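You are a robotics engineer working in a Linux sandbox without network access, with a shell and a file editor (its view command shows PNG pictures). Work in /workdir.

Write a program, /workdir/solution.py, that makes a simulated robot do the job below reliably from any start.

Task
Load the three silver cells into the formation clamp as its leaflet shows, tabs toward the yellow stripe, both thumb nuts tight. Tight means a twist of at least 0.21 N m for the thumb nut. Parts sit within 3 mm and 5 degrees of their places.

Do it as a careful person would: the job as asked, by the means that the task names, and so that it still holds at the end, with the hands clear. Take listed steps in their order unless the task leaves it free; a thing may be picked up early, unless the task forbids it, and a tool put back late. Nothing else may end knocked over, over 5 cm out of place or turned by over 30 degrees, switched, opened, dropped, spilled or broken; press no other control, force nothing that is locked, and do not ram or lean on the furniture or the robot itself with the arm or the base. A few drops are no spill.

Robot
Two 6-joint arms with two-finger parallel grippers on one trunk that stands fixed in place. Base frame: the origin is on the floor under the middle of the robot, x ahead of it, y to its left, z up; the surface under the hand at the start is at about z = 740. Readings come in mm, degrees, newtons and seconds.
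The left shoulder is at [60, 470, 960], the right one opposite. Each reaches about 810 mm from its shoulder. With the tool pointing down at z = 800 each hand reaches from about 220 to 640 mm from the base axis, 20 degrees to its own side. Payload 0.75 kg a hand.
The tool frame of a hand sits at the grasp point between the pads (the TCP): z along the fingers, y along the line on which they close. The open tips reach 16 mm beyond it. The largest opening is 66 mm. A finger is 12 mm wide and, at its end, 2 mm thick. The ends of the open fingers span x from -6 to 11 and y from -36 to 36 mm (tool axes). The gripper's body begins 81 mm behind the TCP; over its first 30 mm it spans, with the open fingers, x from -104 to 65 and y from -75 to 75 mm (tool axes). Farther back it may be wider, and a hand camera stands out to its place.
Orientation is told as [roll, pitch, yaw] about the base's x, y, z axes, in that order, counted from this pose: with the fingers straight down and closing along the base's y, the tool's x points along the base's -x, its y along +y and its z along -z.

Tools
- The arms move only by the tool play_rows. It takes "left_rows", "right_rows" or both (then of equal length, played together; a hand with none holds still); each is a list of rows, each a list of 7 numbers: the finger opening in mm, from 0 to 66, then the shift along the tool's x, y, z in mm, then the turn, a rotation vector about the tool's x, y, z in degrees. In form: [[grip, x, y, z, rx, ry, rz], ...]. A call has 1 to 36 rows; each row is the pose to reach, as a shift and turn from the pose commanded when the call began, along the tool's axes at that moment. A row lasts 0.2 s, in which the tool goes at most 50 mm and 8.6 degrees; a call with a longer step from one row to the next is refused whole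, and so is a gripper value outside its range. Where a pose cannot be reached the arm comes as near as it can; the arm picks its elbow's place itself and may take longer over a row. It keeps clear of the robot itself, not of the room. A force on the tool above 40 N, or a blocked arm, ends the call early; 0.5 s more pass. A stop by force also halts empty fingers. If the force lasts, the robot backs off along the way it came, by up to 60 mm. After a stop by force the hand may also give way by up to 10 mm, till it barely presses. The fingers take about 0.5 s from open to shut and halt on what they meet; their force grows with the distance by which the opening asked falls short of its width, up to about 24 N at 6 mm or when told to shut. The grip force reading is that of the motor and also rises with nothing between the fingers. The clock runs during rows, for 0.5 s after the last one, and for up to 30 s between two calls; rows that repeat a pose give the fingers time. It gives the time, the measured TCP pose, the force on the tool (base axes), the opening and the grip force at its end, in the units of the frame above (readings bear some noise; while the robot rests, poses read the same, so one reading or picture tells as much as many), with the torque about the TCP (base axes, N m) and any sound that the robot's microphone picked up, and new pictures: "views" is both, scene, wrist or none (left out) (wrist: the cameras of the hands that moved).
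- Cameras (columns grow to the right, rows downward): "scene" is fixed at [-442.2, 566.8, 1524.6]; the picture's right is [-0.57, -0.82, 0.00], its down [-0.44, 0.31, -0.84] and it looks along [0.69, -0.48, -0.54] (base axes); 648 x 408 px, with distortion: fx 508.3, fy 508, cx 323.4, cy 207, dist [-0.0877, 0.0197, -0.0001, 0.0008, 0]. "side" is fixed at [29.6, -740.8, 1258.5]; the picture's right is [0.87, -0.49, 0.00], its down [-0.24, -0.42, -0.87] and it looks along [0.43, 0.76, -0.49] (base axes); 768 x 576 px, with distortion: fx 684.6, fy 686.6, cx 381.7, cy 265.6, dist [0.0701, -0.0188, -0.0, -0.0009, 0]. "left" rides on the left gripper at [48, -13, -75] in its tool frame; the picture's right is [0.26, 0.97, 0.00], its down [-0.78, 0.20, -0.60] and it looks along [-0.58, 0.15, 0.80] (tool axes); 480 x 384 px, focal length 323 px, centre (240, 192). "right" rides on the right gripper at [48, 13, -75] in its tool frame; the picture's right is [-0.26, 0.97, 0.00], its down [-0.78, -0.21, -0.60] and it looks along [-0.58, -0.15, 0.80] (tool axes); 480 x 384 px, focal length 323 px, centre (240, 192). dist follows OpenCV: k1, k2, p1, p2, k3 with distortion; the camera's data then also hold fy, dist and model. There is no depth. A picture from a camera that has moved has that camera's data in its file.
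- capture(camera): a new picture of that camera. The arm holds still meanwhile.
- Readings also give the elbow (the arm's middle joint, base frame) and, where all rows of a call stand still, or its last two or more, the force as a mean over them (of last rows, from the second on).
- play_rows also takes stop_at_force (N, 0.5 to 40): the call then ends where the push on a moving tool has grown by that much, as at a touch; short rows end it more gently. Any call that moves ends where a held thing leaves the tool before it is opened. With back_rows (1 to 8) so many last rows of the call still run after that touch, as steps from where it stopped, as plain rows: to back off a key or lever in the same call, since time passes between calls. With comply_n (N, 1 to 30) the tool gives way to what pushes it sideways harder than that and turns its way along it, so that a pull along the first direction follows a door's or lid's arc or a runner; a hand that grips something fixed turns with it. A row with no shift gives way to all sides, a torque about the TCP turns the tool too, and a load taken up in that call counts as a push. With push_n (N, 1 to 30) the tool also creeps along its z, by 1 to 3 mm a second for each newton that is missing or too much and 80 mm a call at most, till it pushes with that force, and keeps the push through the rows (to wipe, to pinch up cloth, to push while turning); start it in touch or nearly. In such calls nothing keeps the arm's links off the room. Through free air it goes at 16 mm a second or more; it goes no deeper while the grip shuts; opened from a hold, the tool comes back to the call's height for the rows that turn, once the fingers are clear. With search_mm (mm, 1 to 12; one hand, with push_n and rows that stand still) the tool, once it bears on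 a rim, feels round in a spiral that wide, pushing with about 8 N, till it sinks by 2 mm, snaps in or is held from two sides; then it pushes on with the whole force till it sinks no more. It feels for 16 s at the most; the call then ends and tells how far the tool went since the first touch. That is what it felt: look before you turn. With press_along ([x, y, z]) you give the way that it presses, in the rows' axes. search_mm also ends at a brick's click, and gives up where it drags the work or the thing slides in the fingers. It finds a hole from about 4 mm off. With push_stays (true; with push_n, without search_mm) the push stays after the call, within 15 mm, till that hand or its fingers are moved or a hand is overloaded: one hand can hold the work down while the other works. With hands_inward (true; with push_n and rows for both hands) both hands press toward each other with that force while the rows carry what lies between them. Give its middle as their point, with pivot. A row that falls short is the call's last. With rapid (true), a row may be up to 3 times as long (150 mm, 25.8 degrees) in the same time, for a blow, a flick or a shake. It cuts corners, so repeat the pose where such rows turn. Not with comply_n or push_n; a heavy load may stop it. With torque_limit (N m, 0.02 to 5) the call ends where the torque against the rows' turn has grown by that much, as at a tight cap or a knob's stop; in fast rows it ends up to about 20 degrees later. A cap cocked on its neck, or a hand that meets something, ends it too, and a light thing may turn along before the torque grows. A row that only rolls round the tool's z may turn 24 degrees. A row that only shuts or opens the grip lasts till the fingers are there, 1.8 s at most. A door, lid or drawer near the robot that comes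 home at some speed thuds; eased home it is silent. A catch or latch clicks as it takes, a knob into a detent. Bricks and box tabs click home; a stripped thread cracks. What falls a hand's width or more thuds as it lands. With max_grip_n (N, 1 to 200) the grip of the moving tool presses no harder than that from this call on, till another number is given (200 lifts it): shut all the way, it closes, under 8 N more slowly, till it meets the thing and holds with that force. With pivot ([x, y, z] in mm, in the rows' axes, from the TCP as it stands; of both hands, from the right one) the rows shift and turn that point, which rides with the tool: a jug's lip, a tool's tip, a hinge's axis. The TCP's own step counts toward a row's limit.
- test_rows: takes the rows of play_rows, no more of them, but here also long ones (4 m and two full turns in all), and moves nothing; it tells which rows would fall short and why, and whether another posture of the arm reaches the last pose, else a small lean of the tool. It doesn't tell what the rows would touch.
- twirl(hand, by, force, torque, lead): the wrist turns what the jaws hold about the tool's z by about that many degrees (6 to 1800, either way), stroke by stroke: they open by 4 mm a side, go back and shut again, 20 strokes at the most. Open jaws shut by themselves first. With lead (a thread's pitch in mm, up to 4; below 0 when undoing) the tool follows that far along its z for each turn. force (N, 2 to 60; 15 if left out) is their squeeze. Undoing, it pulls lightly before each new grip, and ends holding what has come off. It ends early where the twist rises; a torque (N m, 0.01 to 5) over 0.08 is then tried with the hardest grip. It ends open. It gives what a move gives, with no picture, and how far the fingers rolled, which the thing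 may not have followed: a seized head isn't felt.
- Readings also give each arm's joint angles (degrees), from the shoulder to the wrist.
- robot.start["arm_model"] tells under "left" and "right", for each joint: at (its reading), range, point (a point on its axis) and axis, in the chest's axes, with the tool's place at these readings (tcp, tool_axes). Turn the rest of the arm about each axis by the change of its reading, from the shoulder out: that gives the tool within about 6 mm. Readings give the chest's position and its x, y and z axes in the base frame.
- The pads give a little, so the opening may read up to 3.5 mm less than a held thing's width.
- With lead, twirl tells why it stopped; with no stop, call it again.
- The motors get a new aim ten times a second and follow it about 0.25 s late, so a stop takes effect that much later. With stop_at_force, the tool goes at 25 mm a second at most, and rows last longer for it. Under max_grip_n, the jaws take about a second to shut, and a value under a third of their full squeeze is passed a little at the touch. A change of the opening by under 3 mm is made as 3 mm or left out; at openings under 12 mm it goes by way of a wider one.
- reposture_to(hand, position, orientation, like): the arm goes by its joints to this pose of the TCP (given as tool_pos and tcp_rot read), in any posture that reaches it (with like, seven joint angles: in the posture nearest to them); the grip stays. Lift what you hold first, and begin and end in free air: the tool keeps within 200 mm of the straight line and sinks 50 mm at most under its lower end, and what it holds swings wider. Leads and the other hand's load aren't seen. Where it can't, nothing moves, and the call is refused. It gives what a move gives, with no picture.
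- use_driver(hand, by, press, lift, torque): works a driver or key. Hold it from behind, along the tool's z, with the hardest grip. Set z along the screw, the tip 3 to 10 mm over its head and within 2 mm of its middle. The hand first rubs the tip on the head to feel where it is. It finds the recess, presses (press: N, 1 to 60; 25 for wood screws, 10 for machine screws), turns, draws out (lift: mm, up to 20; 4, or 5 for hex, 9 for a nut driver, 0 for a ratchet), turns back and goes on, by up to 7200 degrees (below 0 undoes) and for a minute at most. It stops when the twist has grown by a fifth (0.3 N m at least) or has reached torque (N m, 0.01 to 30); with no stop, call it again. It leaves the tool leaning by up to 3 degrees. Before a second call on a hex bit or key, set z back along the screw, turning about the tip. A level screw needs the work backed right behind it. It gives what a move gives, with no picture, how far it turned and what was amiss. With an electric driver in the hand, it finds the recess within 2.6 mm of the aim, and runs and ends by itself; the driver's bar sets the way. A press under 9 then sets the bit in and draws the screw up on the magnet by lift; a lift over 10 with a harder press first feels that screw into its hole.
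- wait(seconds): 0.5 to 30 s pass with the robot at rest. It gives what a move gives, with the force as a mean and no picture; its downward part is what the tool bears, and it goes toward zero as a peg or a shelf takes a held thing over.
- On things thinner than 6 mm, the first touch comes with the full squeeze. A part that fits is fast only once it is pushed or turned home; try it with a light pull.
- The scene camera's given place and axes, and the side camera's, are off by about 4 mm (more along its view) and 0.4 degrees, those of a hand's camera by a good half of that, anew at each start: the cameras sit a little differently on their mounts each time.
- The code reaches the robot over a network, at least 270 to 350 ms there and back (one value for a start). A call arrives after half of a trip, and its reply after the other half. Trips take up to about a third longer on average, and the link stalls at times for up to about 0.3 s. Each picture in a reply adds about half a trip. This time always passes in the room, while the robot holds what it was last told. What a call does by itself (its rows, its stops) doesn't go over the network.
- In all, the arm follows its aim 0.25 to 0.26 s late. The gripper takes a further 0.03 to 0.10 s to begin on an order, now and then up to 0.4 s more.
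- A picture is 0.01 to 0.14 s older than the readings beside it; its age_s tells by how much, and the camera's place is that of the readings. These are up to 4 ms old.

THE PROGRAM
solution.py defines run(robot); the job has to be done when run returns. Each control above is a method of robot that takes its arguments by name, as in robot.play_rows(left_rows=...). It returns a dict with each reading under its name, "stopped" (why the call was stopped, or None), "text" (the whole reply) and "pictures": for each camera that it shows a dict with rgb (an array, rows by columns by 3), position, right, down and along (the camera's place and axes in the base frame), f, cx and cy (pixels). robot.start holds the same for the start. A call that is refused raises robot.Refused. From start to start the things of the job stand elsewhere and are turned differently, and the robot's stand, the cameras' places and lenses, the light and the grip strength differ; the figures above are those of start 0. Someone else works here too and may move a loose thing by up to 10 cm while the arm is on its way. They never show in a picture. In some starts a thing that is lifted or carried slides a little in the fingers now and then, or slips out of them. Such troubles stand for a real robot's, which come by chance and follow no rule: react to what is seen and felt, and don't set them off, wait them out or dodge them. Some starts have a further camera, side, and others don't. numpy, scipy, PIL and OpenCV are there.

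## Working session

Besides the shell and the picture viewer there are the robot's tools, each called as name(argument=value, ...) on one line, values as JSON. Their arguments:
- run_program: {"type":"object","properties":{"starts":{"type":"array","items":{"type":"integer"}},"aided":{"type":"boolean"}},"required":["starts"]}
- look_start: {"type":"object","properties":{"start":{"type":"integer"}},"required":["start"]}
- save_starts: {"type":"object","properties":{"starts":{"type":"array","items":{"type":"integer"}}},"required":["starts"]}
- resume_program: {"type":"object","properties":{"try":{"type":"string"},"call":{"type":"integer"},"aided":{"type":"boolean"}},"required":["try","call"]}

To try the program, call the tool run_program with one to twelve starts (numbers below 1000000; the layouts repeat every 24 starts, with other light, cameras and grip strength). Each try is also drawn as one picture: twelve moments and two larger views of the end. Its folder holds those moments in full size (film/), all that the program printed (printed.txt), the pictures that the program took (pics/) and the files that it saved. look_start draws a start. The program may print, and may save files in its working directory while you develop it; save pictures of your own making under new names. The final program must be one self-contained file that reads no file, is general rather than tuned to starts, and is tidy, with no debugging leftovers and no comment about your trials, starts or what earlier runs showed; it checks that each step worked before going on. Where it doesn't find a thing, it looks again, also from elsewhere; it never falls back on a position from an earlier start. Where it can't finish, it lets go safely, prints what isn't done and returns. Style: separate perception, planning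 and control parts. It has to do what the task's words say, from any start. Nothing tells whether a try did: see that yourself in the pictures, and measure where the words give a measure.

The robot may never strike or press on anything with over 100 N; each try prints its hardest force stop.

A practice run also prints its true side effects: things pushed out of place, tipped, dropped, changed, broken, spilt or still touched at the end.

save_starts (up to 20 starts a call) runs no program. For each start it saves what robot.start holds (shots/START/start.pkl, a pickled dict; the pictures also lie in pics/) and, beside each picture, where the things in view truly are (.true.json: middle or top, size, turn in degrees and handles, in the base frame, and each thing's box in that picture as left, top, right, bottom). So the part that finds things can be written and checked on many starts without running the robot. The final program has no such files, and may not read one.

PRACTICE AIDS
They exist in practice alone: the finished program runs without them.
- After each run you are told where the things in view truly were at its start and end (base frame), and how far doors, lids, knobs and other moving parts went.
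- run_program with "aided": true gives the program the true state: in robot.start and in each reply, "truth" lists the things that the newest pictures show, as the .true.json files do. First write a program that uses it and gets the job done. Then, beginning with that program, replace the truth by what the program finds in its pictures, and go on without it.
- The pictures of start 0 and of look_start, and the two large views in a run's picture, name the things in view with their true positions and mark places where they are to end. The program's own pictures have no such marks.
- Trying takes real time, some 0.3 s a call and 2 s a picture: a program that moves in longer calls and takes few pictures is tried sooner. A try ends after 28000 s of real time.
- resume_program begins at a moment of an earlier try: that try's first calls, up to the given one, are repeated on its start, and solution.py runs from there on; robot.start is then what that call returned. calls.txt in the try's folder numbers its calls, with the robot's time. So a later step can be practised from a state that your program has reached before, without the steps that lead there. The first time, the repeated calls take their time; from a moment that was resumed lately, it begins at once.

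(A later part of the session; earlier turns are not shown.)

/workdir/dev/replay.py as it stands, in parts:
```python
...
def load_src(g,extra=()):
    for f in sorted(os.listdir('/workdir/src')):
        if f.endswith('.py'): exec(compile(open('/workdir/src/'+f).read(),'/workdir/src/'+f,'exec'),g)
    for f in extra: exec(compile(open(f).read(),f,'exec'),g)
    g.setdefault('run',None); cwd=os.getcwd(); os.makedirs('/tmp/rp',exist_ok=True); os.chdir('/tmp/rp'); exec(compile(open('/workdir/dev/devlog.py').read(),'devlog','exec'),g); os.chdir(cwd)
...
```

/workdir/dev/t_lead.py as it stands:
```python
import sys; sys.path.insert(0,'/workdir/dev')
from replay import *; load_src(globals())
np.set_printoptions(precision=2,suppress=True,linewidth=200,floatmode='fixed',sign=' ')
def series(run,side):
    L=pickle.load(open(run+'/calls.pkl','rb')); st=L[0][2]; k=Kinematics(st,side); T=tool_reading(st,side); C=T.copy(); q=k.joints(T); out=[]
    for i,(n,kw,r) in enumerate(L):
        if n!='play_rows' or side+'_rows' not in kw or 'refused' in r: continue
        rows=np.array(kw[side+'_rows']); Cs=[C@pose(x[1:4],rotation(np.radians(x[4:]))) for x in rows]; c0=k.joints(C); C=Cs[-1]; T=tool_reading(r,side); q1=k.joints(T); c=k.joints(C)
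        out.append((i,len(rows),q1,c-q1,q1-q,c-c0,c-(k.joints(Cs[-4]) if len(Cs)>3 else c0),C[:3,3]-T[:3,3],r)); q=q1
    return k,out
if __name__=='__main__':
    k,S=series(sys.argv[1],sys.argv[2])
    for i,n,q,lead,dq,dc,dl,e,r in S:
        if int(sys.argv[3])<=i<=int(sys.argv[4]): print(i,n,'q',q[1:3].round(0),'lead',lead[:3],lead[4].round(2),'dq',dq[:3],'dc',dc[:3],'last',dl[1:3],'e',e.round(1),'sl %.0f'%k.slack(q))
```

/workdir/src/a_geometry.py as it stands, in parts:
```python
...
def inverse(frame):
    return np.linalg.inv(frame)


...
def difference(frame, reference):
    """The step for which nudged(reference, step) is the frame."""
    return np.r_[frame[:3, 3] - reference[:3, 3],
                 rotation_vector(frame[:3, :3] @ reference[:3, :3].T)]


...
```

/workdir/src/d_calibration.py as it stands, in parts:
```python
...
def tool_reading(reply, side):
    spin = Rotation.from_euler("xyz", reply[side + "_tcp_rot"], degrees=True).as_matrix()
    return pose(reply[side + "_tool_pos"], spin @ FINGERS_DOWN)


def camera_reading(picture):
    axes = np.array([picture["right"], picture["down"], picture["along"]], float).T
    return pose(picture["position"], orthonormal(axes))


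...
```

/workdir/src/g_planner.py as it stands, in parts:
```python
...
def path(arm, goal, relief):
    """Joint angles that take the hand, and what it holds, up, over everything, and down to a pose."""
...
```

View /workdir/start0/pics/000_scene.png

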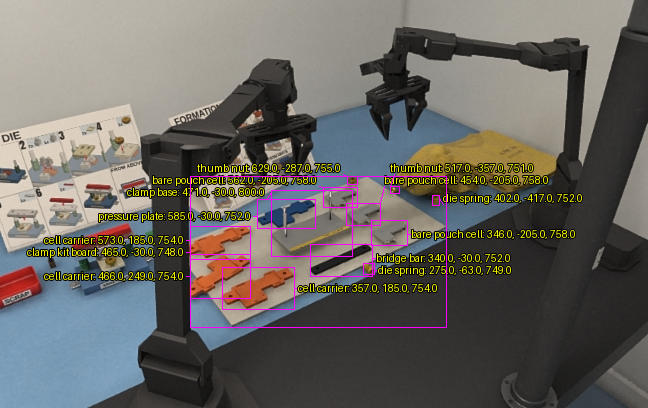

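```bash
cd /workdir && cut -c1-220 runs/014_start11/log.txt | tail -45; cat runs/014_start11/fine.txt | cut -c1-230
```

```text
[14/6] look r (-215 -301 208) corr -1.7 0.0 -0.1 boa 109/116 | 
[17/7] look l (-197 104 324) corr -16.9 -12.2 0.3 boa 129/130 bas 223/296 | bas(0.2 0.3 0.0 y0.1 t0.0)
[19/8] look l (-104 342 175) corr -16.0 7.2 -1.4 boa 180/181 bas 380/510 | bas(0.2 0.5 -0.0 y-0.0 t0.0)
[21/9] look l (-201 42 178) corr 1.7 -1.5 -0.3 boa 113/128 bas 285/353 | bas(0.2 0.6 -0.0 y-0.1 t0.0)
[23/10] look l (-19 119 178) corr 1.0 0.0 -0.0 boa 79/80 | 
[25/11] look l (-191 259 206) corr -0.2 -0.6 0.4 boa 110/110 | 
[26/11] discover 10.0s carrier(-116.7 215.6 -0.5 y-0.0 t0.2) 524/607 carrier(-8.2 215.9 -0.3 y-0.1 t0.4) 618/705 carrier(100.3 215.7 -0.0 y0.0 t0.5) 599/699 cell(-120.8 -175.3 6.1 y0.1 t0.3) 648/680 cell(-12.2 -175.5 6.4
[26/11] discover 0.0s 
[26/11] CKPT 26 ('carrier', 0, 14)
[26/11] plan === carrier left grip(-37, 30, 4.5) lean 20 skew 0 cost 5.5 final True (100.3 215.7 -0.0 y0.0 t0.5) -> (0.2 0.4 14.0 y-0.0 t0.0) (0 calls)
[28/12] look l (64 248 43) corr 0.3 -0.9 -0.9 car 104/109 car 118/119 | 
[30/13] look l (65 248 14) corr -0.2 0.2 -0.1 car 44/53 car 76/78 | 
[31/13] align True [-0.5, 1.1, -1.5] [0.5, -0.0, -0.0] (1 calls)
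[35/13] sink [0.2, -1.0, 0.9] [0.3, -0.3, -0.1] z=2.1 F=[-10.7, 5.0, 12.8] (3 calls)
[37/13] set_grip (0, 200) -> 53.5 f=22.4 (1 calls)
[39/14]   held 62/64 change [1.5, -0.1, -0.0] [0.5, 0.6, 0.1] open 53.5
[39/14] look l (62 248 21) corr 0.2 -0.1 0.4 car 54/60 car 62/64 | car(98.2 218.3 18.0 y0.3 t1.2)
[41/15]   held 62/62 change [0.1, -0.1, -0.2] [-0.4, 1.2, -0.4] open 53.5
[41/15] look l (-38 32 114) corr -0.1 -0.7 -1.1 boa 35/35 bas 21/21 car 25/25 car 62/62 cel 26/26 bar 80/95 | car(-1.8 2.3 112.0 y0.3 t0.6)
[43/16]   held 62/62 change [0.3, -0.0, -0.4] [0.1, 0.6, 0.1] open 53.5
[43/16] look l (-36 32 106) corr -0.1 -0.0 -0.1 boa 34/34 bas 21/21 car 22/24 car 62/62 cel 23/23 bar 78/94 | car(0.1 1.7 103.2 y0.3 t0.6)
[47/16] align True [-0.2, 1.1, 1.3] [0.8, 0.7, 0.2] (4 calls)
[48/17]   held 62/62 change [0.1, -0.0, -0.2] [0.1, 0.4, -0.0] open 53.5
[48/17] look l (-36 31 113) corr 0.0 0.0 -0.1 boa 35/35 bas 20/20 car 20/21 car 62/62 cel 25/25 bar 79/95 | car(0.1 1.3 110.4 y0.3 t0.9)
[49/17] align True [0.1, 0.9, 2.1] [0.8, 0.2, 0.2] (1 calls)
[63/17] sink [1.5, -2.1, 12.0] [-0.5, -0.0, 0.0] z=104.0 F=[-5.7, 8.0, -0.7] (14 calls)
[64/18]   held 63/63 change [0.4, 0.0, -1.0] [-0.1, 1.6, -0.0] open 53.5
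[64/18] look l (-34 28 106) corr -0.0 0.0 -0.1 boa 35/35 bas 21/21 car 63/63 cel 27/27 bar 80/96 | car(1.8 -1.9 105.0 y0.1 t1.7)
[64/18] Traceback (most recent call last):
  File "solution.py", line 1905, in run
    try: _run(r)
         ~~~~^^^
  File "solution.py", line 1814, in run
    for step in STEPS[:4]: w.do_step(*step)
                           ~~~~~~~~~^^^^^^^
  File "solution.py", line 1898, in _step
    def _step(self,*a): ckpt(self,a); return _ds(self,*a)
                                             ~~~^^^^^^^^^
  File "solution.py", line 1803, in do_step
    return self.seat(move, place) if kind == "cell" else self.thread(move, place)
                                                         ~~~~~~~~~~~^^^^^^^^^^^^^
  File "solution.py", line 1743, in thread
    raise Setback(f"the {part.kind} did not go onto the posts")
<run_path>.Setback: the carrier did not go onto the posts

[31] trim [-0.3, -2.0, 0.9] [-0.4, 0.0, -0.2] got [-0.9, -1.4, -0.5] [0.1, 0.0, -0.3] at (63.8 246.7 13.6 y179.5 t160.1) lead [0.37, -0.62, -0.73, 0.48, 0.08, -0.66] [-1.4, 1.5, 3.8]
[33] trim [0.9, 1.1, -3.0] [0.1, -0.2, 0.2] got [0.3, -0.2, -1.4] [0.0, -0.1, 0.1] at (63.5 244.0 2.2 y176.0 t160.2) lead [-0.03, -0.32, -0.68, -0.79, -0.26, 0.68] [-5.3, 1.7, 6.0]
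[34] trim [0.6, 1.2, -1.8] [0.1, -0.1, 0.1] got [0.9, 0.6, -0.1] [0.3, -0.4, -0.0] at (64.4 244.7 2.1 y177.8 t159.8) lead [-0.11, -0.13, -0.74, -0.57, -0.25, 0.56] [-8.1, 2.9, 9.7]
[35] trim [-0.1, 0.6, -1.6] [-0.2, 0.3, 0.1] got [0.1, -0.1, -0.1] [0.1, -0.0, 0.0] at (64.5 244.6 2.1 y178.4 t159.8) lead [-0.15, 0.01, -0.66, -0.69, -0.4, 0.7] [-10.7, 5.0, 12.8]
[44] trim [0.1, -1.4, 5.3] [-0.6, 0.0, -0.3] got [1.4, -1.8, 4.6] [-0.1, -0.1, 0.0] at (1.5 -0.1 107.8 y0.3 t0.5) lead [-0.2, -1.54, -0.09, 0.03, -0.4, -0.57] [-3.5, 3.8, -0.1]
[45] trim [-1.0, 0.2, 0.9] [-0.5, 0.1, -0.3] got [-0.3, -0.5, -0.6] [-0.1, 0.3, -0.5] at (1.3 -0.6 107.2 y-0.2 t0.5) lead [-0.1, -1.54, -0.63, -0.13, 0.23, -0.31] [5.1, -8.4, 0.4]
[46] trim [-0.8, 0.7, 1.4] [-0.4, -0.2, 0.2] got [-1.8, 2.2, -1.3] [0.5, 0.5, 0.3] at (-0.5 1.6 105.9 y0.0 t1.1) lead [-0.07, -1.52, -1.13, -0.22, 0.23, 0.04] [-3.2, 3.6, -3.9]
[47] trim [0.6, -1.2, 2.7] [-0.9, -0.7, -0.0] got [0.5, -0.3, 4.4] [-0.1, -0.0, 0.2] at (-0.0 1.2 110.3 y0.2 t1.0) lead [-0.02, -1.5, -0.76, -0.37, -0.39, 0.07] [-8.1, 10.9, -3.2]
[49] trim [0.1, -0.8, -1.1] [-0.9, -0.3, -0.3] got [0.3, -0.3, 0.6] [-0.1, -0.1, -0.0] at (0.4 1.0 111.1 y0.3 t0.8) lead [-0.05, -1.44, -0.43, -0.21, -0.75, -0.29] [-6.2, 8.2, -1.6]
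[50] trim [-0.1, -0.9, -4.0] [-0.8, -0.2, -0.2] got [1.5, -2.3, -2.8] [-0.7, -0.4, -0.4] at (1.8 -1.2 108.3 y-0.1 t0.2) lead [0.01, -1.44, -0.32, -0.14, -0.27, -0.25] [6.4, -10.8, 0.8]
[51] trim [-1.4, 1.3, -4.0] [-0.1, 0.2, 0.2] got [-0.4, 0.2, -2.8] [0.0, 0.1, -0.1] at (1.5 -1.0 105.5 y-0.2 t0.1) lead [0.02, -1.46, -0.17, -0.04, -0.06, 0.23] [8.2, -12.1, 0.7]
[52] trim [-0.4, 0.5, -4.0] [-0.1, 0.1, 0.3] got [-0.0, -0.2, -0.8] [-0.1, -0.2, 0.0] at (1.4 -1.2 104.7 y-0.2 t0.3) lead [-0.06, -1.37, 0.17, 0.24, -0.35, 0.39] [-0.6, 2.8, 1.7]
[53] trim [-0.0, -0.2, -1.3] [-0.0, 0.3, 0.2] got [0.5, 0.0, 0.2] [-0.3, 0.1, 0.4] at (1.9 -1.2 104.9 y0.2 t0.4) lead [-0.03, -1.36, 0.45, 0.23, -0.63, 0.28] [4.6, -9.1, 3.7]
[54] trim [0.5, 0.0, 0.2] [0.3, 0.2, -0.2] got [-0.0, -0.1, 0.0] [-0.0, -0.0, 0.0] at (1.9 -1.3 104.9 y0.2 t0.4) lead [-0.03, -1.39, 0.51, 0.06, -0.7, -0.15] [6.9, -12.2, 5.2]
[55] trim [-0.0, -0.1, 0.0] [0.3, 0.2, -0.2] got [-0.2, -0.2, -1.1] [0.0, 0.0, -0.1] at (1.8 -1.5 103.8 y0.1 t0.3) lead [-0.06, -1.42, 0.36, 0.08, -0.51, -0.37] [8.8, -14.3, 5.4]
[56] trim [-0.2, -0.2, -1.1] [0.3, 0.2, -0.1] got [-0.2, -0.1, -0.0] [0.0, 0.0, -0.1] at (1.6 -1.6 103.8 y0.0 t0.3) lead [-0.06, -1.38, 0.49, 0.1, -0.71, -0.31] [-4.5, 3.8, 1.4]
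[57] trim [-0.2, -0.1, -0.0] [0.3, 0.2, 0.0] got [0.1, 0.0, 0.1] [-0.1, 0.1, 0.1] at (1.7 -1.5 103.8 y0.1 t0.4) lead [-0.0, -1.38, 0.51, -0.0, -0.7, -0.3] [-2.1, 0.7, 2.9]
[58] trim [0.1, 0.0, 0.1] [0.4, 0.1, -0.0] got [-0.1, 0.2, -0.0] [0.1, 0.0, -0.1] at (1.6 -1.4 103.8 y0.0 t0.3) lead [-0.0, -1.38, 0.51, -0.05, -0.76, -0.25] [-7.4, 10.6, 0.9]
[59] trim [-0.1, 0.2, -0.0] [0.3, 0.1, 0.0] got [0.4, -0.8, 0.3] [-0.3, -0.1, -0.0] at (2.0 -2.1 104.1 y0.0 t0.6) lead [0.01, -1.29, -0.12, -0.07, -0.26, -0.34] [-2.9, 2.2, 0.6]
[60] trim [0.4, -0.8, 0.3] [-0.1, 0.2, 0.0] got [-0.2, 0.3, -0.0] [0.1, 0.1, 0.0] at (1.8 -1.9 104.1 y0.0 t0.5) lead [0.02, -1.33, 0.02, -0.1, -0.72, 0.08] [-9.4, 13.6, -0.9]
[61] trim [-0.2, 0.3, -0.0] [0.1, 0.1, -0.0] got [-0.1, 0.0, -0.1] [-0.0, 0.1, 0.0] at (1.7 -1.9 104.0 y0.1 t0.5) lead [0.03, -1.37, 0.09, -0.17, -0.7, -0.09] [-10.7, 12.2, -0.2]
[62] trim [-0.1, 0.0, -0.1] [-0.0, 0.0, -0.0] got [0.1, 0.0, -0.0] [0.0, 0.0, 0.0] at (1.8 -1.9 104.0 y0.1 t0.5) lead [0.04, -1.4, 0.14, -0.16, -0.71, -0.09] [-0.2, -0.8, 1.1]
[63] trim [0.1, 0.0, -0.0] [0.0, 0.0, -0.0] got [-0.0, -0.1, 0.0] [-0.0, -0.0, 0.0] at (1.8 -2.0 104.0 y0.1 t0.5) lead [0.03, -1.42, 0.18, -0.17, -0.75, -0.11] [-5.7, 8.0, -0.7]
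```

```bash
cd /workdir && python3 dev/t_lead.py runs/014_start11 left 0 200 | cut -c1-220; ls runs/014_start11 | head -50; cat runs/014_start12/log.txt | cut -c1-200 | head -30
```

```text
2 12 q [-20.00 118.00] lead [ 0.17  0.12 -0.45] 0.42 dq [-39.03 -30.94  43.07] dc [-38.86 -30.82  42.62] last [-6.92  9.63] e [ 1.30  1.80  1.90] sl 243
16 13 q [ 23.00  52.00] lead [ 0.26  0.13  0.32] -0.74 dq [ 39.34  43.05 -65.26] dc [ 39.44  43.06 -64.49] last [  8.79 -13.26] e [-1.00 -3.10 -2.60] sl 38
18 14 q [   4.00  109.00] lead [-0.01  0.32  0.20] 0.15 dq [-34.03 -18.98  56.34] dc [-34.31 -18.79  56.22] last [ 1.22  5.35] e [-0.70  2.60 -3.00] sl 206
20 16 q [ 33.00  64.00] lead [ 0.54  0.52 -0.94] 0.24 dq [ 36.57  28.90 -44.66] dc [ 37.12  29.10 -45.79] last [  7.82 -13.27] e [-3.30 -4.80  0.20] sl 63
22 17 q [ 45.00  42.00] lead [-0.19 -0.14  0.18] -0.42 dq [-20.35  12.39 -22.05] dc [-21.08  11.73 -20.94] last [ 3.62 -6.81] e [ 2.50  1.40  0.40] sl 22
24 17 q [ -2.00 110.00] lead [ 0.59 -0.58  0.39] 0.16 dq [  2.15 -47.58  68.06] dc [  2.93 -48.02  68.28] last [-6.34  6.92] e [-3.80  0.10  1.40] sl 211
26 8 q [-20.00 118.00] lead [-0.01 -0.30 -0.47] 0.86 dq [-23.66 -17.42   7.96] dc [-24.25 -17.13   7.11] last [-4.89  0.93] e [-0.20  3.20  3.60] sl 244
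27 32 q [ 38.00  85.00] lead [ 0.23  0.24 -0.09] -0.68 dq [  9.84  57.89 -33.25] dc [ 10.07  58.43 -32.88] last [ 4.90 -5.11] e [ 1.70 -2.00 -0.80] sl 120
29 4 q [ 41.00  86.00] lead [ 0.20  0.39  0.49] -0.29 dq [ 0.00  2.81  1.52] dc [-0.02  2.96  2.10] last [ 2.29  1.24] e [-2.50  1.70 -5.40] sl 125
31 2 q [ 41.00  86.00] lead [ 0.09  0.33  0.06] -0.1 dq [ 0.20  0.05  0.01] dc [ 0.08 -0.00 -0.42] last [-0.00 -0.42] e [-0.90  0.50 -3.20] sl 125
32 4 q [ 42.00  86.00] lead [-0.29  0.32  0.06] -0.24 dq [ 0.00  1.19 -0.05] dc [-0.38  1.18 -0.05] last [ 0.84 -0.05] e [ 2.00  4.30 -2.60] sl 125
33 2 q [ 43.00  86.00] lead [-0.33  0.63  0.12] -0.44 dq [ 0.04  0.20 -0.05] dc [-0.00  0.52  0.01] last [ 0.52  0.01] e [ 2.20  5.80 -5.40] sl 125
34 2 q [ 43.00  86.00] lead [-0.41  0.82  0.06] -0.43 dq [ 0.08  0.04  0.07] dc [-0.00  0.23  0.01] last [ 0.23  0.01] e [ 2.00  6.30 -7.00] sl 125
35 2 q [ 43.00  86.00] lead [-0.45  0.96  0.15] -0.58 dq [ 0.04  0.06 -0.10] dc [-0.00  0.20 -0.02] last [ 0.20 -0.02] e [ 1.80  7.00 -8.50] sl 125
36 2 q [ 43.00  86.00] lead [-0.46  0.66  0.11] -0.38 dq [ 0.01 -0.01  0.03] dc [ 0.00 -0.31 -0.00] last [-0.31 -0.00] e [ 1.60  6.00 -6.00] sl 125
37 4 q [ 43.00  86.00] lead [-0.47  0.60  0.15] -0.22 dq [ 0.01  0.06 -0.04] dc [ 0.00  0.00  0.00] last [ 0.00  0.00] e [ 0.90  6.10 -5.90] sl 125
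38 4 q [ 40.00  86.00] lead [-0.36 -1.77 -0.18] -0.38 dq [-0.06 -2.31 -0.03] dc [ 0.05 -4.68 -0.36] last [-2.99 -0.40] e [  8.90   0.10  18.40] sl 125
40 14 q [ 49.00  50.00] lead [ 0.14  0.03 -0.45] -0.15 dq [ 24.62   8.28 -35.62] dc [ 25.12  10.08 -35.88] last [  7.77 -14.43] e [ 0.70 -2.50  2.60] sl 35
42 3 q [ 50.00  49.00] lead [-0.38 -0.52  0.77] -0.76 dq [-0.43  1.60 -1.70] dc [-0.95  1.05 -0.48] last [ 1.05 -0.48] e [ 3.50  2.50  1.60] sl 32
44 2 q [ 51.00  47.00] lead [-0.39 -0.93  1.22] -0.87 dq [ 0.00  0.39 -1.57] dc [-0.01 -0.02 -1.12] last [-0.02 -1.12] e [ 2.60  2.90  3.20] sl 30
45 2 q [ 51.00  47.00] lead [-0.29 -0.94  0.69] -0.25 dq [-0.14  0.00  0.00] dc [-0.04 -0.01 -0.53] last [-0.01 -0.53] e [ 2.30  2.50  6.10] sl 30
46 2 q [ 51.00  47.00] lead [-0.25 -0.93  0.20] -0.25 dq [ 0.00 -0.02  0.06] dc [ 0.04 -0.01 -0.43] last [-0.01 -0.43] e [ 3.40  0.90  8.90] sl 30
47 2 q [ 51.00  46.00] lead [-0.20 -0.91  0.58] -0.87 dq [-0.01 -0.02 -0.78] dc [ 0.04 -0.01 -0.40] last [-0.01 -0.40] e [ 3.60  0.30  7.00] sl 28
49 2 q [ 51.00  46.00] lead [-0.23 -0.84  0.91] -1.23 dq [-0.00 -0.06  0.04] dc [-0.04  0.01  0.36] last [ 0.01  0.36] e [ 3.30  0.30  4.50] sl 28
50 2 q [ 51.00  47.00] lead [-0.17 -0.83  0.98] -0.75 dq [-0.06 -0.00  0.76] dc [ 0.00  0.01  0.84] last [ 0.01  0.84] e [ 1.50  1.50  3.50] sl 30
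51 2 q [ 51.00  48.00] lead [-0.16 -0.84  1.13] -0.53 dq [-0.03  0.02  0.47] dc [-0.02  0.01  0.61] last [ 0.01  0.61] e [ 0.40  2.30  2.60] sl 30
52 2 q [ 51.00  48.00] lead [-0.25 -0.74  1.45] -0.81 dq [ 0.06 -0.09  0.41] dc [-0.02  0.01  0.73] last [ 0.01  0.73] e [ 0.00  2.80 -0.40] sl 31
53 2 q [ 51.00  48.00] lead [-0.21 -0.73  1.72] -1.09 dq [-0.07 -0.01 -0.02] dc [-0.03  0.00  0.25] last [ 0.00  0.25] e [-0.40  2.70 -1.80] sl 31
54 2 q [ 51.00  48.00] lead [-0.22 -0.75  1.78] -1.16 dq [ 0.01  0.03 -0.05] dc [ 0.00  0.00  0.01] last [ 0.00  0.01] e [ 0.10  3.00 -1.70] sl 31
55 2 q [ 51.00  48.00] lead [-0.24 -0.79  1.63] -0.97 dq [ 0.01  0.04  0.14] dc [-0.01 -0.00 -0.01] last [-0.00 -0.01] e [ 0.30  3.10 -0.60] sl 31
56 2 q [ 51.00  48.00] lead [-0.25 -0.75  1.76] -1.17 dq [ 0.00 -0.04  0.08] dc [-0.00  0.00  0.21] last [ 0.00  0.21] e [ 0.30  3.00 -1.70] sl 31
57 2 q [ 51.00  48.00] lead [-0.19 -0.74  1.78] -1.16 dq [-0.05 -0.00 -0.03] dc [ 0.01 -0.00 -0.01] last [-0.00 -0.01] e [ 0.00  3.00 -1.80] sl 31
58 2 q [ 51.00  48.00] lead [-0.19 -0.74  1.78] -1.22 dq [ 0.01 -0.00 -0.00] dc [ 0.01  0.00  0.00] last [ 0.00  0.00] e [ 0.20  2.80 -1.80] sl 31
59 2 q [ 51.00  48.00] lead [-0.17 -0.66  1.16] -0.72 dq [-0.01 -0.05  0.11] dc [-0.00  0.03 -0.51] last [ 0.03 -0.51] e [ 0.70  2.20  0.70] sl 31
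60 2 q [ 51.00  48.00] lead [-0.17 -0.71  1.30] -1.19 dq [-0.00  0.05 -0.13] dc [-0.00 -0.00  0.01] last [-0.00  0.01] e [ 1.30  1.30  0.70] sl 31
61 2 q [ 51.00  48.00] lead [-0.15 -0.75  1.37] -1.17 dq [-0.02  0.03 -0.08] dc [-0.01 -0.01 -0.01] last [-0.01 -0.01] e [ 1.20  1.60  0.80] sl 31
62 2 q [ 51.00  48.00] lead [-0.14 -0.77  1.42] -1.18 dq [-0.01  0.02 -0.03] dc [ 0.00 -0.00  0.02] last [-0.00  0.02] e [ 1.00  1.60  0.70] sl 31
63 2 q [ 51.00  48.00] lead [-0.15 -0.79  1.46] -1.21 dq [ 0.01  0.03 -0.05] dc [-0.01  0.00 -0.00] last [ 0.00 -0.00] e [ 1.10  1.70  0.70] sl 31
calls.pkl
calls.txt
ck_0026.bin
film
film.png
fine.txt
log.txt
ov_001.jpg
ov_002.jpg
ov_003.jpg
ov_004.jpg
ov_005.jpg
ov_006.jpg
ov_007.jpg
ov_008.jpg
ov_009.jpg
ov_010.jpg
ov_011.jpg
ov_012.jpg
ov_013.jpg
ov_014.jpg
ov_015.jpg
ov_016.jpg
ov_017.jpg
ov_018.jpg
pics
printed.txt
solution.py
[4/1] look r (-141 34 319) corr -20.2 52.4 -1.3 boa 44/86 bas 413/541 | bas(1.7 35.4 -0.0 y0.2 t0.0)
[6/2] look r (-72 36 270) corr 13.5 -2.5 0.4 boa 23/78 bas 137/545 | bas(1.7 35.4 -0.0 y0.2 t0.0)
[8/3] look r (-167 -35 359) corr -11.6 77.0 32.1 boa 75/118 bas 271/447 | bas(2.8 26.9 -0.0 y0.1 t0.0)
[10/4] look r (-112 -329 160) corr -1.2 4.5 -16.2 boa 83/191 bas 20/499 | 
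[12/5] look r (-207 -137 171) corr -12.2 -5.4 -1.6 boa 60/140 bas 53/117 | bas(2.7 29.4 -0.0 y-0.1 t0.0)
[14/6] look r (-21 -130 185) corr 0.6 -1.5 2.9 boa 10/79 | 
[16/7] look r (-51 -361 178) corr 0.9 0.4 0.7 boa 2/51 | 
[18/8] look r (-214 -300 207) corr -1.9 0.5 -1.0 boa 13/108 | 
[21/9] look l (-163 182 287) corr -16.1 74.2 -35.3 boa 42/98 bas 267/408 | bas(2.3 22.9 -0.0 y0.5 t0.0)
[23/10] look l (-113 121 257) corr -6.7 56.4 -15.4 boa 48/89 bas 326/462 | bas(1.7 17.1 -0.1 y-0.7 t0.1)
[27/12] Traceback (most recent call last):
  File "solution.py", line 1905, in run
    try: _run(r)
         ~~~~^^^
  File "solution.py", line 1813, in run
    w=Worker(robot); w.survey()
                     ~~~~~~~~^^
  File "solution.py", line 1628, in survey
    self.find_kit(arm)
    ~~~~~~~~~~~~~^^^^^
  File "solution.py", line 1605, in find_kit
    raise Setback("the clamp and its kit board were not found")
<run_path>.Setback: the clamp and its kit board were not found
```

```bash
cd /workdir && for i in 3 4 5; do echo "--- $i"; cat dev/exp$i.py | cut -c1-200; done; ls runs/00[5-9]*/ runs/01[01]*/ | tr '\n' ' ' | cut -c1-900
python3 - <<'E'
import sys; sys.path.insert(0,'/workdir/dev')
from replay import *; load_src(globals())
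L=pickle.load(open('runs/014_start11/calls.pkl','rb')); st=L[0][2]
M={s:inverse(tool_reading(st,s))@camera_reading(st['pictures'][s]) for s in('left','right')}
last=None
for i,(n,kw,r) in enumerate(L):
    if n=='capture':
        s=kw['camera']; d=difference(camera_reading(r['pictures'][s]),tool_reading(last,s)@M[s]); print(i,d[:3].round(2),np.degrees(d[3:]).round(2),[k for k in r if k not in('pictures','text')][:4], last['time_s'])
    else: last=r
E
```

```text
--- 3
def tool_axes(yaw,lean_dir=0,lean=0):
    return turn([np.sin(np.radians(lean_dir)),-np.cos(np.radians(lean_dir)),0],lean)@turn(UP,yaw)@FINGERS_DOWN
def rpy(R): return Rotation.from_matrix(R@FINGERS_DOWN).as_euler('xyz',degrees=True).tolist()
def run(robot):
    np.set_printoptions(suppress=True,linewidth=200,precision=2,floatmode='fixed',sign=' ')
    out=open('exp.txt','w'); h='right'; K=Kinematics(robot.start,h)
    r=robot.reposture_to(hand='left',position=[300,380,1000],orientation=[0,0,0]); print(r['text'],file=out)
    def note(tag,r,cmd):
        t=tool_reading(r,h); d=difference(t,cmd)
        print('%-8s'%tag,'%5.1f'%r['time_s'],'pos',d[:3].round(1),'rot',np.degrees(d[3:]).round(1),'lag',K.joints(cmd)-np.array(r[h+'_joint angles'])[MOVING_JOINTS],'F',r[h+'_wrist_force'],file=out)
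    def step(cmd,T,n=1,hold=0,**kw):
        rel=inverse(cmd)@T; d=rel[:3,3]; w=np.degrees(rotation_vector(rel[:3,:3]))
        rows=[[66.,*(d*i/n).tolist(),*(w*i/n).tolist()] for i in range(1,n+1)]
        return robot.play_rows(right_rows=rows+[rows[-1]]*hold,**kw)
    for p,R in(([485,-42,880],tool_axes(90,90,12)),([400,-220,860],tool_axes(90))):
        cmd=pose(p,R); r=robot.reposture_to(hand=h,position=p,orientation=rpy(R),like=np.insert(K.joints(cmd),2,0).tolist()); note('repost',r,cmd)
        for i in range(6): note('wait',robot.wait(seconds=0.5),cmd)
        for i in range(2): note('wait5',robot.wait(seconds=5),cmd)
        for i in range(8): note('zero',step(cmd,cmd),cmd)
        for i in range(4): note('wait',robot.wait(seconds=0.5),cmd)
        for i in range(4): note('zero8',step(cmd,cmd,1,8),cmd)
        for k in range(3):
            T=raised(cmd,30); note('up',step(cmd,T,3),T)
            for i in range(2): note('wait',robot.wait(seconds=0.5),T)
            note('down',step(T,cmd,6),cmd)
            for i in range(2): note('wait',robot.wait(seconds=0.5),cmd)
            for i in range(3): note('zero',step(cmd,cmd),cmd)
        for k in range(2):
            T=raised(cmd,30); note('up',step(cmd,T,3),T)
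            note('downslow',step(T,cmd,6,stop_at_force=20),cmd)
            for i in range(3): note('zero',step(cmd,cmd),cmd)
--- 4
def tool_axes(yaw,lean_dir=0,lean=0):
    return turn([np.sin(np.radians(lean_dir)),-np.cos(np.radians(lean_dir)),0],lean)@turn(UP,yaw)@FINGERS_DOWN
def rpy(R): return Rotation.from_matrix(R@FINGERS_DOWN).as_euler('xyz',degrees=True).tolist()
def run(robot):
    out=open('exp.txt','w'); h='right'; K=Kinematics(robot.start,h); rng=np.random.default_rng(0)
    r=robot.reposture_to(hand='left',position=[300,380,1000],orientation=[0,0,0])
    S={}
    def step(T,n=1,hold=0,**kw):
        rel=inverse(S['cmd'])@T; d=rel[:3,3]; w=np.degrees(rotation_vector(rel[:3,:3]))
        rows=[[66.,*(d*i/n).tolist(),*(w*i/n).tolist()] for i in range(1,n+1)]
        S['t']=tool_reading(robot.play_rows(right_rows=rows+[rows[-1]]*hold,**kw),h); S['cmd']=T
    F=pose(PINCH)
    def correct(target,mode,dz=None):
        here=S['t']@F; e=difference(target,here)
        if dz is not None: e[2]=dz
        if mode>0:
            e[3:5]-=shortened(e[3:5],np.radians(1.0))
            lever=here[:3,3]-K.wrist(S['t']); w=np.cross(lever,np.r_[shortened(e[:2],2.0),0])/(lever@lever)
            e[3:5]+=w[:2]*(1 if mode==1 else .6)
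        step(nudged(S['cmd']@F,e)@inverse(F),2)
    def err(target): d=difference(S['t']@F,target); return d
    res={}
    for pi,(p,R) in enumerate((([485,-42,880],tool_axes(-90,90,12)),([485,-42,880],tool_axes(-90,90,22)),([400,-220,860],tool_axes(-90)))):
      S['cmd']=raised(pose(p,R),20); r=robot.reposture_to(hand=h,position=S['cmd'][:3,3].tolist(),orientation=rpy(R),like=np.insert(K.joints(S['cmd']),2,0).tolist())
      for i in range(18):
        mode=i%3
        T=pose(np.array(p)+rng.normal(0,2,3),R); step(raised(pose(rng.normal(0,10,3)*[1,1,0]-[20,20,0])@T,45),4); step(raised(T,25),4)
        G=T@F; s='slack %.0f mode %d: '%(K.slack(K.joints(T)),mode); E=[]
        for k,z in enumerate((10,8,6,4,4,4,4,2,0,-3,-6)):
            d=err(G); correct(raised(G,z),mode,min(0,z-d[2]) if k>0 else None); d=err(G); E.append([np.hypot(d[0],d[1]),d[2]-z,np.degrees(d[5]),np.degrees(np.hypot(d[3],d[4]))])
            s+='(%.1f %.1f %.1f) '%(d[0],d[1],d[2]-z)
        print(s,file=out); res.setdefault((pi,mode),[]).append(E)
    np.set_printoptions(suppress=True,linewidth=200,precision=1,floatmode='fixed')
    for k,E in res.items():
        E=np.sqrt((np.array(E)**2).mean(0)); print(k,'lat',E[:,0],'z',E[:,1],'yaw %.2f tilt %.2f'%(E[4:,2].mean(),E[4:,3].mean()))
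--- 5
def tool_axes(yaw,lean_dir=0,lean=0):
    return turn([np.sin(np.radians(lean_dir)),-np.cos(np.radians(lean_dir)),0],lean)@turn(UP,yaw)@FINGERS_DOWN
def run(robot):
    out=open('exp.txt','w'); rng=np.random.default_rng(0)
    L=Arm(robot,'left'); a=Arm(robot,'right'); K=a.kinematics
    L.follow([K0 for K0 in [L.kinematics.joints(pose([300,380,1000],tool_axes(0)))]])
    F=pose(PINCH); res={}
    for pi,(p,R) in enumerate((([485,-42,880],tool_axes(-90,90,12)),([485,-42,880],tool_axes(-90,90,22)),([400,-220,860],tool_axes(-90)))):
      for i in range(10):
        T=pose(np.array(p)+rng.normal(0,2,3),R); a.follow([K.joints(raised(pose(rng.normal(0,10,3)*[1,1,0]-[20,20,0])@T,45))]); a.follow([K.joints(raised(T,15))],12)
        G=T@F; d=difference(a.tool@F,G); s='slack %.0f: [%.1f %.1f %.1f] '%(K.slack(K.joints(T)),d[0],d[1],d[2]-15); E=[]
        for k,z in enumerate((10,8,6,4,4,4,4,2,0,-3,-6,-20,-35,-50)):
            a.trim(F,a.correction(F,raised(G,z))); d=difference(a.tool@F,G); E.append([np.hypot(d[0],d[1]),d[2]-z,np.degrees(d[5]),np.degrees(np.hypot(d[3],d[4]))])
            s+='(%.1f %.1f %.1f) '%(d[0],d[1],d[2]-z)
        print(s,file=out); res.setdefault(pi,[]).append(E)
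    np.set_printoptions(suppress=True,linewidth=200,precision=1,floatmode='fixed')
    for k,E in res.items():
        E=np.sqrt((np.array(E)**2).mean(0)); print(k,'lat',E[:,0],'\n  z',E[:,1],'\n  yaw %.2f'%E[4:,2].mean(),'tilt',E[:,3])
runs/005_start11/: calls.txt film film.png log.pkl pics printed.txt solution.py  runs/006_start11/: calls.txt film film.png log.pkl pics printed.txt solution.py  runs/007_start11/: calls.txt film film.png log.pkl pics printed.txt solution.py  runs/008_start11/: calls.pkl calls.txt exp.txt film film.png pics printed.txt solution.py  runs/009_start11/: calls.pkl calls.txt exp.txt film film.png pics printed.txt solution.py  runs/010_start11/: calls.pkl calls.txt exp.txt film film.png pics printed.txt solution.py  runs/011_start11/: calls.pkl calls.txt exp.txt film film.png pics printed.txt solution.py 
4 [0.24 0.75 0.5 ] [ 0.1   0.01 -0.04] ['stopped', 'taken'] 9.4
6 [-0.24  0.33 -0.33] [ 0.08 -0.06  0.01] ['stopped', 'taken'] 14.6
8 [-0.32  0.34  0.08] [-0.03 -0.04 -0.05] ['stopped', 'taken'] 19.3
10 [-0.33 -0.38  0.28] [0.07 0.05 0.03] ['stopped', 'taken'] 24.4
12 [0.03 0.14 0.03] [0.04 0.02 0.11] ['stopped', 'taken'] 29.6
14 [-1.1  -0.4   0.53] [ 0.05 -0.02  0.02] ['stopped', 'taken'] 32.6
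17 [-0.03 -0.47  0.37] [0.03 0.09 0.05] ['stopped', 'taken'] 38.5
19 [-0.16 -0.94 -0.06] [ 0.01  0.18 -0.08] ['stopped', 'taken'] 43.5
21 [ 0.04 -0.3  -0.08] [-0.02  0.05  0.13] ['stopped', 'taken'] 48.2
23 [-0.66  0.16  0.12] [ 0.01 -0.01  0.1 ] ['stopped', 'taken'] 53.1
25 [-0.17 -0.16  0.29] [-0.06  0.08  0.05] ['stopped', 'taken'] 58.0
28 [-0.84 -0.86 -0.12] [ 0.04  0.01 -0.05] ['stopped', 'taken'] 78.9
30 [-1.36 -0.89 -0.37] [0.13 0.06 0.02] ['stopped', 'taken'] 81.2
39 [-0.77 -0.88  0.93] [0.11 0.   0.09] ['stopped', 'taken'] 93.3
41 [-1.17 -0.68  0.04] [0.12 0.01 0.09] ['stopped', 'taken'] 97.6
43 [-1.32 -0.77  0.05] [ 0.16 -0.01  0.02] ['stopped', 'taken'] 99.7
48 [-1.2  -0.57  0.02] [ 0.11  0.02 -0.  ] ['stopped', 'taken'] 105.3
64 [-1.29 -0.39 -0.14] [0.09 0.02 0.04] ['stopped', 'taken'] 124.8
```

```bash
cd /workdir && head -3 runs/008_start11/exp.txt | cut -c1-150; for r in 008 009 010 011; do wc -l runs/${r}_start11/exp.txt; done; grep -l repost runs/*/exp.txt | head -1 | xargs grep -E "^(repost|wait|zero|up|down)" | head -62 | cut -c1-125; cat runs/011_start11/printed.txt | head -20
```

```text
slack 13: (-0.2 0.9 -12.6 0.1) (-0.2 -1.7 -2.9 0.3) (0.7 1.4 2.7 0.2) (-0.3 -0.6 0.1 -0.1) (-0.4 -0.6 2.3 -0.0) (1.2 1.2 5.8 0.0) (1.5 0.0 0.1 -0.1) (
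   down: (1.3 0.9 -1.9 -0.1) (-2.2 -1.6 0.0 0.0) (-0.6 1.5 3.3 0.3) (-0.1 -0.4 -3.7 0.0) 
slack 10: (-2.4 -2.8 -15.7 0.1) (-1.0 -0.2 7.5 0.3) (3.2 0.4 5.9 -0.1) (0.0 -1.3 -2.4 0.1) (-2.1 -0.4 1.0 0.3) (0.8 1.8 8.2 0.2) (1.7 0.2 0.1 -0.0) (1
36 runs/008_start11/exp.txt
143 runs/009_start11/exp.txt
54 runs/010_start11/exp.txt
30 runs/011_start11/exp.txt
repost     4.1 pos [ -4.90  -2.10 -12.50] rot [-1.40  1.00 -0.10] lag [-0.31 -0.59 -0.95  0.40 -0.04 -0.44] F [-15.2, -12.1, 
wait       5.5 pos [ -4.50  -1.80 -12.20] rot [-1.30  1.00 -0.00] lag [-0.31 -0.69 -0.75  0.40 -0.04 -0.34] F [-14.8, -12.2, 
wait       6.8 pos [ -4.40  -1.60 -12.10] rot [-1.30  1.00 -0.00] lag [-0.31 -0.69 -0.75  0.40 -0.14 -0.34] F [-12.9, -11.9, 
wait       8.2 pos [ -4.30  -1.60 -12.10] rot [-1.30  1.00 -0.00] lag [-0.21 -0.69 -0.65  0.40 -0.14 -0.34] F [-13.0, -11.1, 
wait       9.5 pos [ -4.20  -1.60 -12.10] rot [-1.30  1.00 -0.00] lag [-0.21 -0.79 -0.65  0.40 -0.14 -0.34] F [-10.9, -10.0, 
wait      10.8 pos [ -4.00  -1.60 -12.10] rot [-1.30  0.90 -0.00] lag [-0.21 -0.79 -0.65  0.40 -0.14 -0.34] F [-11.1, -9.7, -
wait      12.1 pos [ -3.90  -1.60 -12.20] rot [-1.30  0.90 -0.00] lag [-0.21 -0.79 -0.65  0.40 -0.14 -0.34] F [-10.7, -8.0, 0
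wait5     18.0 pos [ -3.50  -1.80 -12.20] rot [-1.30  0.90 -0.00] lag [-0.21 -0.89 -0.55  0.30 -0.14 -0.24] F [-8.2, -5.9, 0.
wait5     23.8 pos [ -3.20  -1.90 -12.50] rot [-1.30  1.00 -0.00] lag [-0.21 -0.89 -0.45  0.30 -0.14 -0.24] F [-6.2, -4.9, 1.
zero      24.9 pos [ -3.20  -2.00 -12.50] rot [-1.30  1.00 -0.00] lag [-0.11 -0.89 -0.45  0.30 -0.14 -0.24] F [-6.2, -4.7, 0.
zero      25.9 pos [ -3.10  -2.00 -12.60] rot [-1.30  1.00 -0.10] lag [-0.11 -0.89 -0.45  0.30 -0.14 -0.24] F [-5.3, -5.2, 0.
zero      26.9 pos [ -3.10  -2.00 -12.60] rot [-1.30  1.00 -0.10] lag [-0.11 -0.99 -0.45  0.30 -0.14 -0.24] F [-5.6, -4.1, 0.
zero      28.0 pos [ -3.10  -2.00 -12.70] rot [-1.30  1.00 -0.10] lag [-0.11 -0.99 -0.45  0.30 -0.14 -0.24] F [-4.2, -3.9, 0.
zero      29.0 pos [ -3.00  -2.10 -12.70] rot [-1.30  1.00 -0.10] lag [-0.11 -0.99 -0.45  0.30 -0.14 -0.24] F [-4.4, -3.8, -0
zero      30.0 pos [ -3.10  -2.30 -12.90] rot [-1.30  1.00 -0.10] lag [-0.11 -0.99 -0.45  0.30 -0.14 -0.24] F [-4.5, -3.7, 0.
zero      31.1 pos [ -3.10  -2.30 -12.90] rot [-1.30  1.00 -0.10] lag [-0.11 -0.99 -0.45  0.30 -0.14 -0.24] F [-5.5, -3.0, -0
zero      32.1 pos [ -3.00  -2.30 -13.00] rot [-1.30  1.00 -0.10] lag [-0.11 -0.99 -0.45  0.30 -0.14 -0.24] F [-4.2, -3.0, 0.
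wait      33.4 pos [ -3.00  -2.40 -13.10] rot [-1.30  1.00 -0.10] lag [-0.11 -0.99 -0.35  0.30 -0.14 -0.24] F [-3.8, -2.7, -0
wait      34.8 pos [ -3.00  -2.40 -13.10] rot [-1.30  1.00 -0.10] lag [-0.11 -0.99 -0.35  0.30 -0.14 -0.24] F [-4.0, -3.3, 0.
wait      36.1 pos [ -3.00  -2.40 -13.20] rot [-1.30  1.00 -0.10] lag [-0.11 -0.99 -0.35  0.30 -0.14 -0.24] F [-4.6, -2.6, 1.
wait      37.4 pos [ -2.90  -2.50 -13.30] rot [-1.30  1.00 -0.10] lag [-0.11 -0.99 -0.35  0.30 -0.14 -0.24] F [-3.1, -3.1, 0.
zero8     40.0 pos [ -2.90  -2.50 -13.40] rot [-1.30  1.00 -0.10] lag [-0.11 -1.09 -0.35  0.30 -0.14 -0.24] F [-2.8, -2.3, 0.
zero8     42.7 pos [ -2.80  -2.40 -13.70] rot [-1.30  1.00 -0.10] lag [-0.11 -1.09 -0.35  0.30 -0.14 -0.24] F [-2.7, -1.6, 0.
zero8     45.3 pos [ -2.70  -2.40 -13.80] rot [-1.30  1.00 -0.10] lag [-0.11 -1.09 -0.35  0.30 -0.14 -0.24] F [-3.9, -2.6, 0.
zero8     47.9 pos [ -2.70  -2.50 -13.90] rot [-1.30  1.10 -0.10] lag [-0.11 -1.09 -0.35  0.30 -0.14 -0.24] F [-4.0, -1.9, 1.
up        49.4 pos [ -4.20  -3.40 -19.50] rot [-1.70  1.60  0.40] lag [-0.11 -1.06 -1.46  0.16  0.17  0.43] F [-7.9, -6.4, -3
wait      50.7 pos [ -4.10  -3.50 -18.70] rot [-1.70  1.50  0.40] lag [-0.11 -1.06 -1.36  0.16  0.07  0.43] F [-7.3, -6.1, -2
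wait      52.0 pos [ -4.00  -3.40 -18.50] rot [-1.60  1.50  0.40] lag [-0.11 -1.06 -1.26  0.16  0.07  0.33] F [-7.5, -5.7, -2
down      54.1 pos [ -2.40  -2.50 -13.30] rot [-1.30  1.10 -0.30] lag [-0.11 -1.09 -0.25  0.30 -0.24 -0.44] F [6.7, 7.2, 1.5]
wait      55.4 pos [ -2.50  -2.50 -13.50] rot [-1.30  1.10 -0.30] lag [-0.11 -1.09 -0.25  0.30 -0.24 -0.34] F [6.0, 6.5, 1.6]
wait      56.7 pos [ -2.60  -2.60 -13.70] rot [-1.30  1.10 -0.30] lag [-0.11 -1.09 -0.35  0.30 -0.24 -0.34] F [5.9, 5.7, 1.8]
zero      57.8 pos [ -2.60  -2.60 -13.80] rot [-1.30  1.10 -0.30] lag [-0.11 -1.09 -0.35  0.30 -0.24 -0.34] F [4.2, 5.3, 2.3]
zero      58.8 pos [ -2.80  -3.00 -13.70] rot [-1.30  1.10 -0.30] lag [-0.11 -1.09 -0.35  0.30 -0.24 -0.34] F [5.4, 5.2, 1.8]
zero      59.8 pos [ -2.80  -3.00 -13.80] rot [-1.30  1.10 -0.30] lag [-0.11 -1.09 -0.35  0.30 -0.24 -0.34] F [5.6, 4.8, 2.0]
up        61.4 pos [ -4.10  -3.40 -21.30] rot [-1.70  1.60  0.30] lag [-0.11 -1.06 -1.76  0.16  0.47  0.33] F [-8.2, -6.4, -3
wait      62.7 pos [ -3.60  -2.80 -19.10] rot [-1.50  1.40  0.40] lag [-0.11 -1.06 -1.46  0.16  0.37  0.33] F [-8.8, -8.3, -2
wait      64.1 pos [ -3.50  -2.70 -18.90] rot [-1.50  1.40  0.40] lag [-0.11 -1.06 -1.36  0.16  0.37  0.33] F [-8.2, -7.2, -1
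down      66.1 pos [ -4.00  -3.70 -18.90] rot [-1.60  1.30 -0.20] lag [-0.01 -1.09 -1.25  0.30  0.36 -0.24] F [11.3, 10.6, 1.
wait      67.4 pos [ -4.10  -3.80 -19.10] rot [-1.60  1.40 -0.20] lag [-0.01 -1.09 -1.35  0.30  0.46 -0.24] F [10.2, 9.5, 0.9
wait      68.8 pos [ -4.10  -3.80 -19.20] rot [-1.60  1.40 -0.20] lag [-0.01 -1.09 -1.35  0.30  0.46 -0.24] F [8.9, 9.1, 0.4]
zero      69.8 pos [ -4.20  -3.90 -19.20] rot [-1.60  1.40 -0.20] lag [-0.01 -1.09 -1.35  0.30  0.46 -0.24] F [9.4, 8.5, 0.2]
zero      70.8 pos [ -4.20  -3.90 -19.20] rot [-1.60  1.40 -0.20] lag [-0.01 -1.09 -1.35  0.30  0.46 -0.24] F [9.2, 8.7, -0.2
zero      71.9 pos [ -4.20  -3.90 -19.20] rot [-1.60  1.40 -0.20] lag [-0.01 -1.09 -1.45  0.30  0.46 -0.24] F [8.8, 8.3, 0.4]
up        73.3 pos [ -3.50  -3.10 -16.70] rot [-1.40  1.30  0.40] lag [-0.01 -0.96 -1.16  0.16  0.07  0.33] F [-11.8, -8.8, -
wait      74.7 pos [ -3.30  -3.00 -15.90] rot [-1.40  1.30  0.40] lag [-0.01 -0.96 -0.96  0.16 -0.03  0.33] F [-10.4, -9.8, -
wait      76.0 pos [ -3.20  -2.90 -15.70] rot [-1.40  1.30  0.40] lag [-0.01 -0.96 -0.96  0.16 -0.03  0.33] F [-9.6, -8.7, -1
down      78.0 pos [ -2.60  -2.90 -13.30] rot [-1.30  1.10 -0.30] lag [-0.01 -0.99 -0.35  0.30 -0.24 -0.44] F [5.2, 4.6, 2.5]
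wait      79.4 pos [ -2.50  -2.80 -13.50] rot [-1.30  1.10 -0.30] lag [-0.01 -0.99 -0.45  0.30 -0.14 -0.34] F [7.1, 4.7, 1.6]
wait      80.7 pos [ -2.60  -2.90 -13.60] rot [-1.30  1.10 -0.30] lag [-0.01 -0.99 -0.45  0.30 -0.14 -0.34] F [5.4, 6.2, 1.6]
zero      81.8 pos [ -2.60  -2.90 -13.70] rot [-1.30  1.10 -0.30] lag [-0.01 -0.99 -0.45  0.30 -0.14 -0.34] F [5.2, 4.9, 0.9]
zero      82.8 pos [ -2.70  -3.00 -13.80] rot [-1.30  1.10 -0.30] lag [-0.01 -0.99 -0.45  0.30 -0.14 -0.34] F [4.4, 5.2, 1.5]
zero      83.8 pos [ -2.50  -3.00 -14.10] rot [-1.30  1.10 -0.30] lag [-0.01 -0.99 -0.45  0.30 -0.14 -0.34] F [4.3, 4.6, 1.5]
up        85.3 pos [ -4.30  -4.10 -21.20] rot [-1.80  1.70  0.30] lag [-0.01 -0.96 -1.86  0.16  0.37  0.33] F [-5.1, -6.7, -2
downslow  87.3 pos [ -3.30  -3.80 -16.60] rot [-1.50  1.30 -0.20] lag [-0.01 -0.99 -0.95  0.30  0.16 -0.34] F [9.2, 8.7, 0.8]
zero      88.3 pos [ -3.30  -3.80 -16.90] rot [-1.50  1.30 -0.20] lag [-0.01 -0.99 -1.05  0.30  0.26 -0.34] F [8.6, 8.8, 0.7]
zero      89.4 pos [ -3.40  -3.80 -16.90] rot [-1.50  1.30 -0.20] lag [-0.01 -0.99 -1.05  0.30  0.26 -0.34] F [9.9, 7.3, 1.2]
zero      90.4 pos [ -3.40  -3.90 -17.00] rot [-1.50  1.30 -0.20] lag [-0.01 -0.99 -1.05  0.30  0.26 -0.34] F [8.4, 7.4, 0.0]
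up        91.8 pos [ -3.10  -3.20 -15.30] rot [-1.40  1.30  0.40] lag [-0.01 -0.96 -0.96  0.16 -0.13  0.33] F [-10.9, -9.8, -
downslow  93.9 pos [ -2.80  -3.10 -14.10] rot [-1.30  1.10 -0.30] lag [-0.01 -0.99 -0.55  0.30 -0.14 -0.34] F [8.3, 7.1, 1.3]
zero      94.9 pos [ -2.90  -3.20 -14.40] rot [-1.30  1.10 -0.30] lag [-0.01 -0.99 -0.65  0.30 -0.04 -0.34] F [7.6, 6.7, 1.7]
zero      95.9 pos [ -3.00  -3.20 -14.50] rot [-1.40  1.20 -0.30] lag [-0.01 -0.99 -0.65  0.30 -0.04 -0.34] F [7.2, 6.7, 1.1]
zero      97.0 pos [ -3.00  -3.30 -14.60] rot [-1.40  1.20 -0.30] lag [-0.01 -0.99 -0.65  0.30 -0.04 -0.34] F [6.9, 6.0, 1.9]
0 lat [1.4 0.9 1.1 1.3 1.0 1.0 1.2 1.1 1.5 1.3 1.2 1.3 0.9 1.7] 
  z [2.5 1.7 2.7 2.1 3.2 3.5 2.4 1.3 2.5 3.6 2.5 2.6 2.3 2.0] 
  yaw 0.15 tilt [0.4 0.4 0.5 0.7 0.6 0.6 0.5 0.5 0.6 0.8 0.6 0.7 0.8 0.9]
1 lat [1.6 1.1 1.3 1.2 1.1 0.9 1.2 1.4 1.5 0.9 1.2 1.7 1.2 1.3] 
  z [2.1 2.0 1.7 1.9 1.5 1.2 1.6 2.3 1.7 1.9 2.0 2.3 1.3 1.8] 
  yaw 0.19 tilt [0.4 0.4 0.4 0.5 0.6 0.5 0.4 0.3 0.6 0.5 0.5 0.5 0.5 0.5]
2 lat [1.8 1.3 1.3 0.9 1.0 1.0 1.0 1.2 0.9 1.4 0.9 1.1 1.0 0.8] 
  z [2.3 1.1 1.0 1.0 1.0 1.2 0.9 1.4 1.3 1.6 1.2 1.1 1.1 1.0] 
  yaw 0.12 tilt [0.4 0.3 0.5 0.4 0.5 0.5 0.6 0.5 0.4 0.6 0.6 0.5 0.5 0.6]
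cpu 2
```

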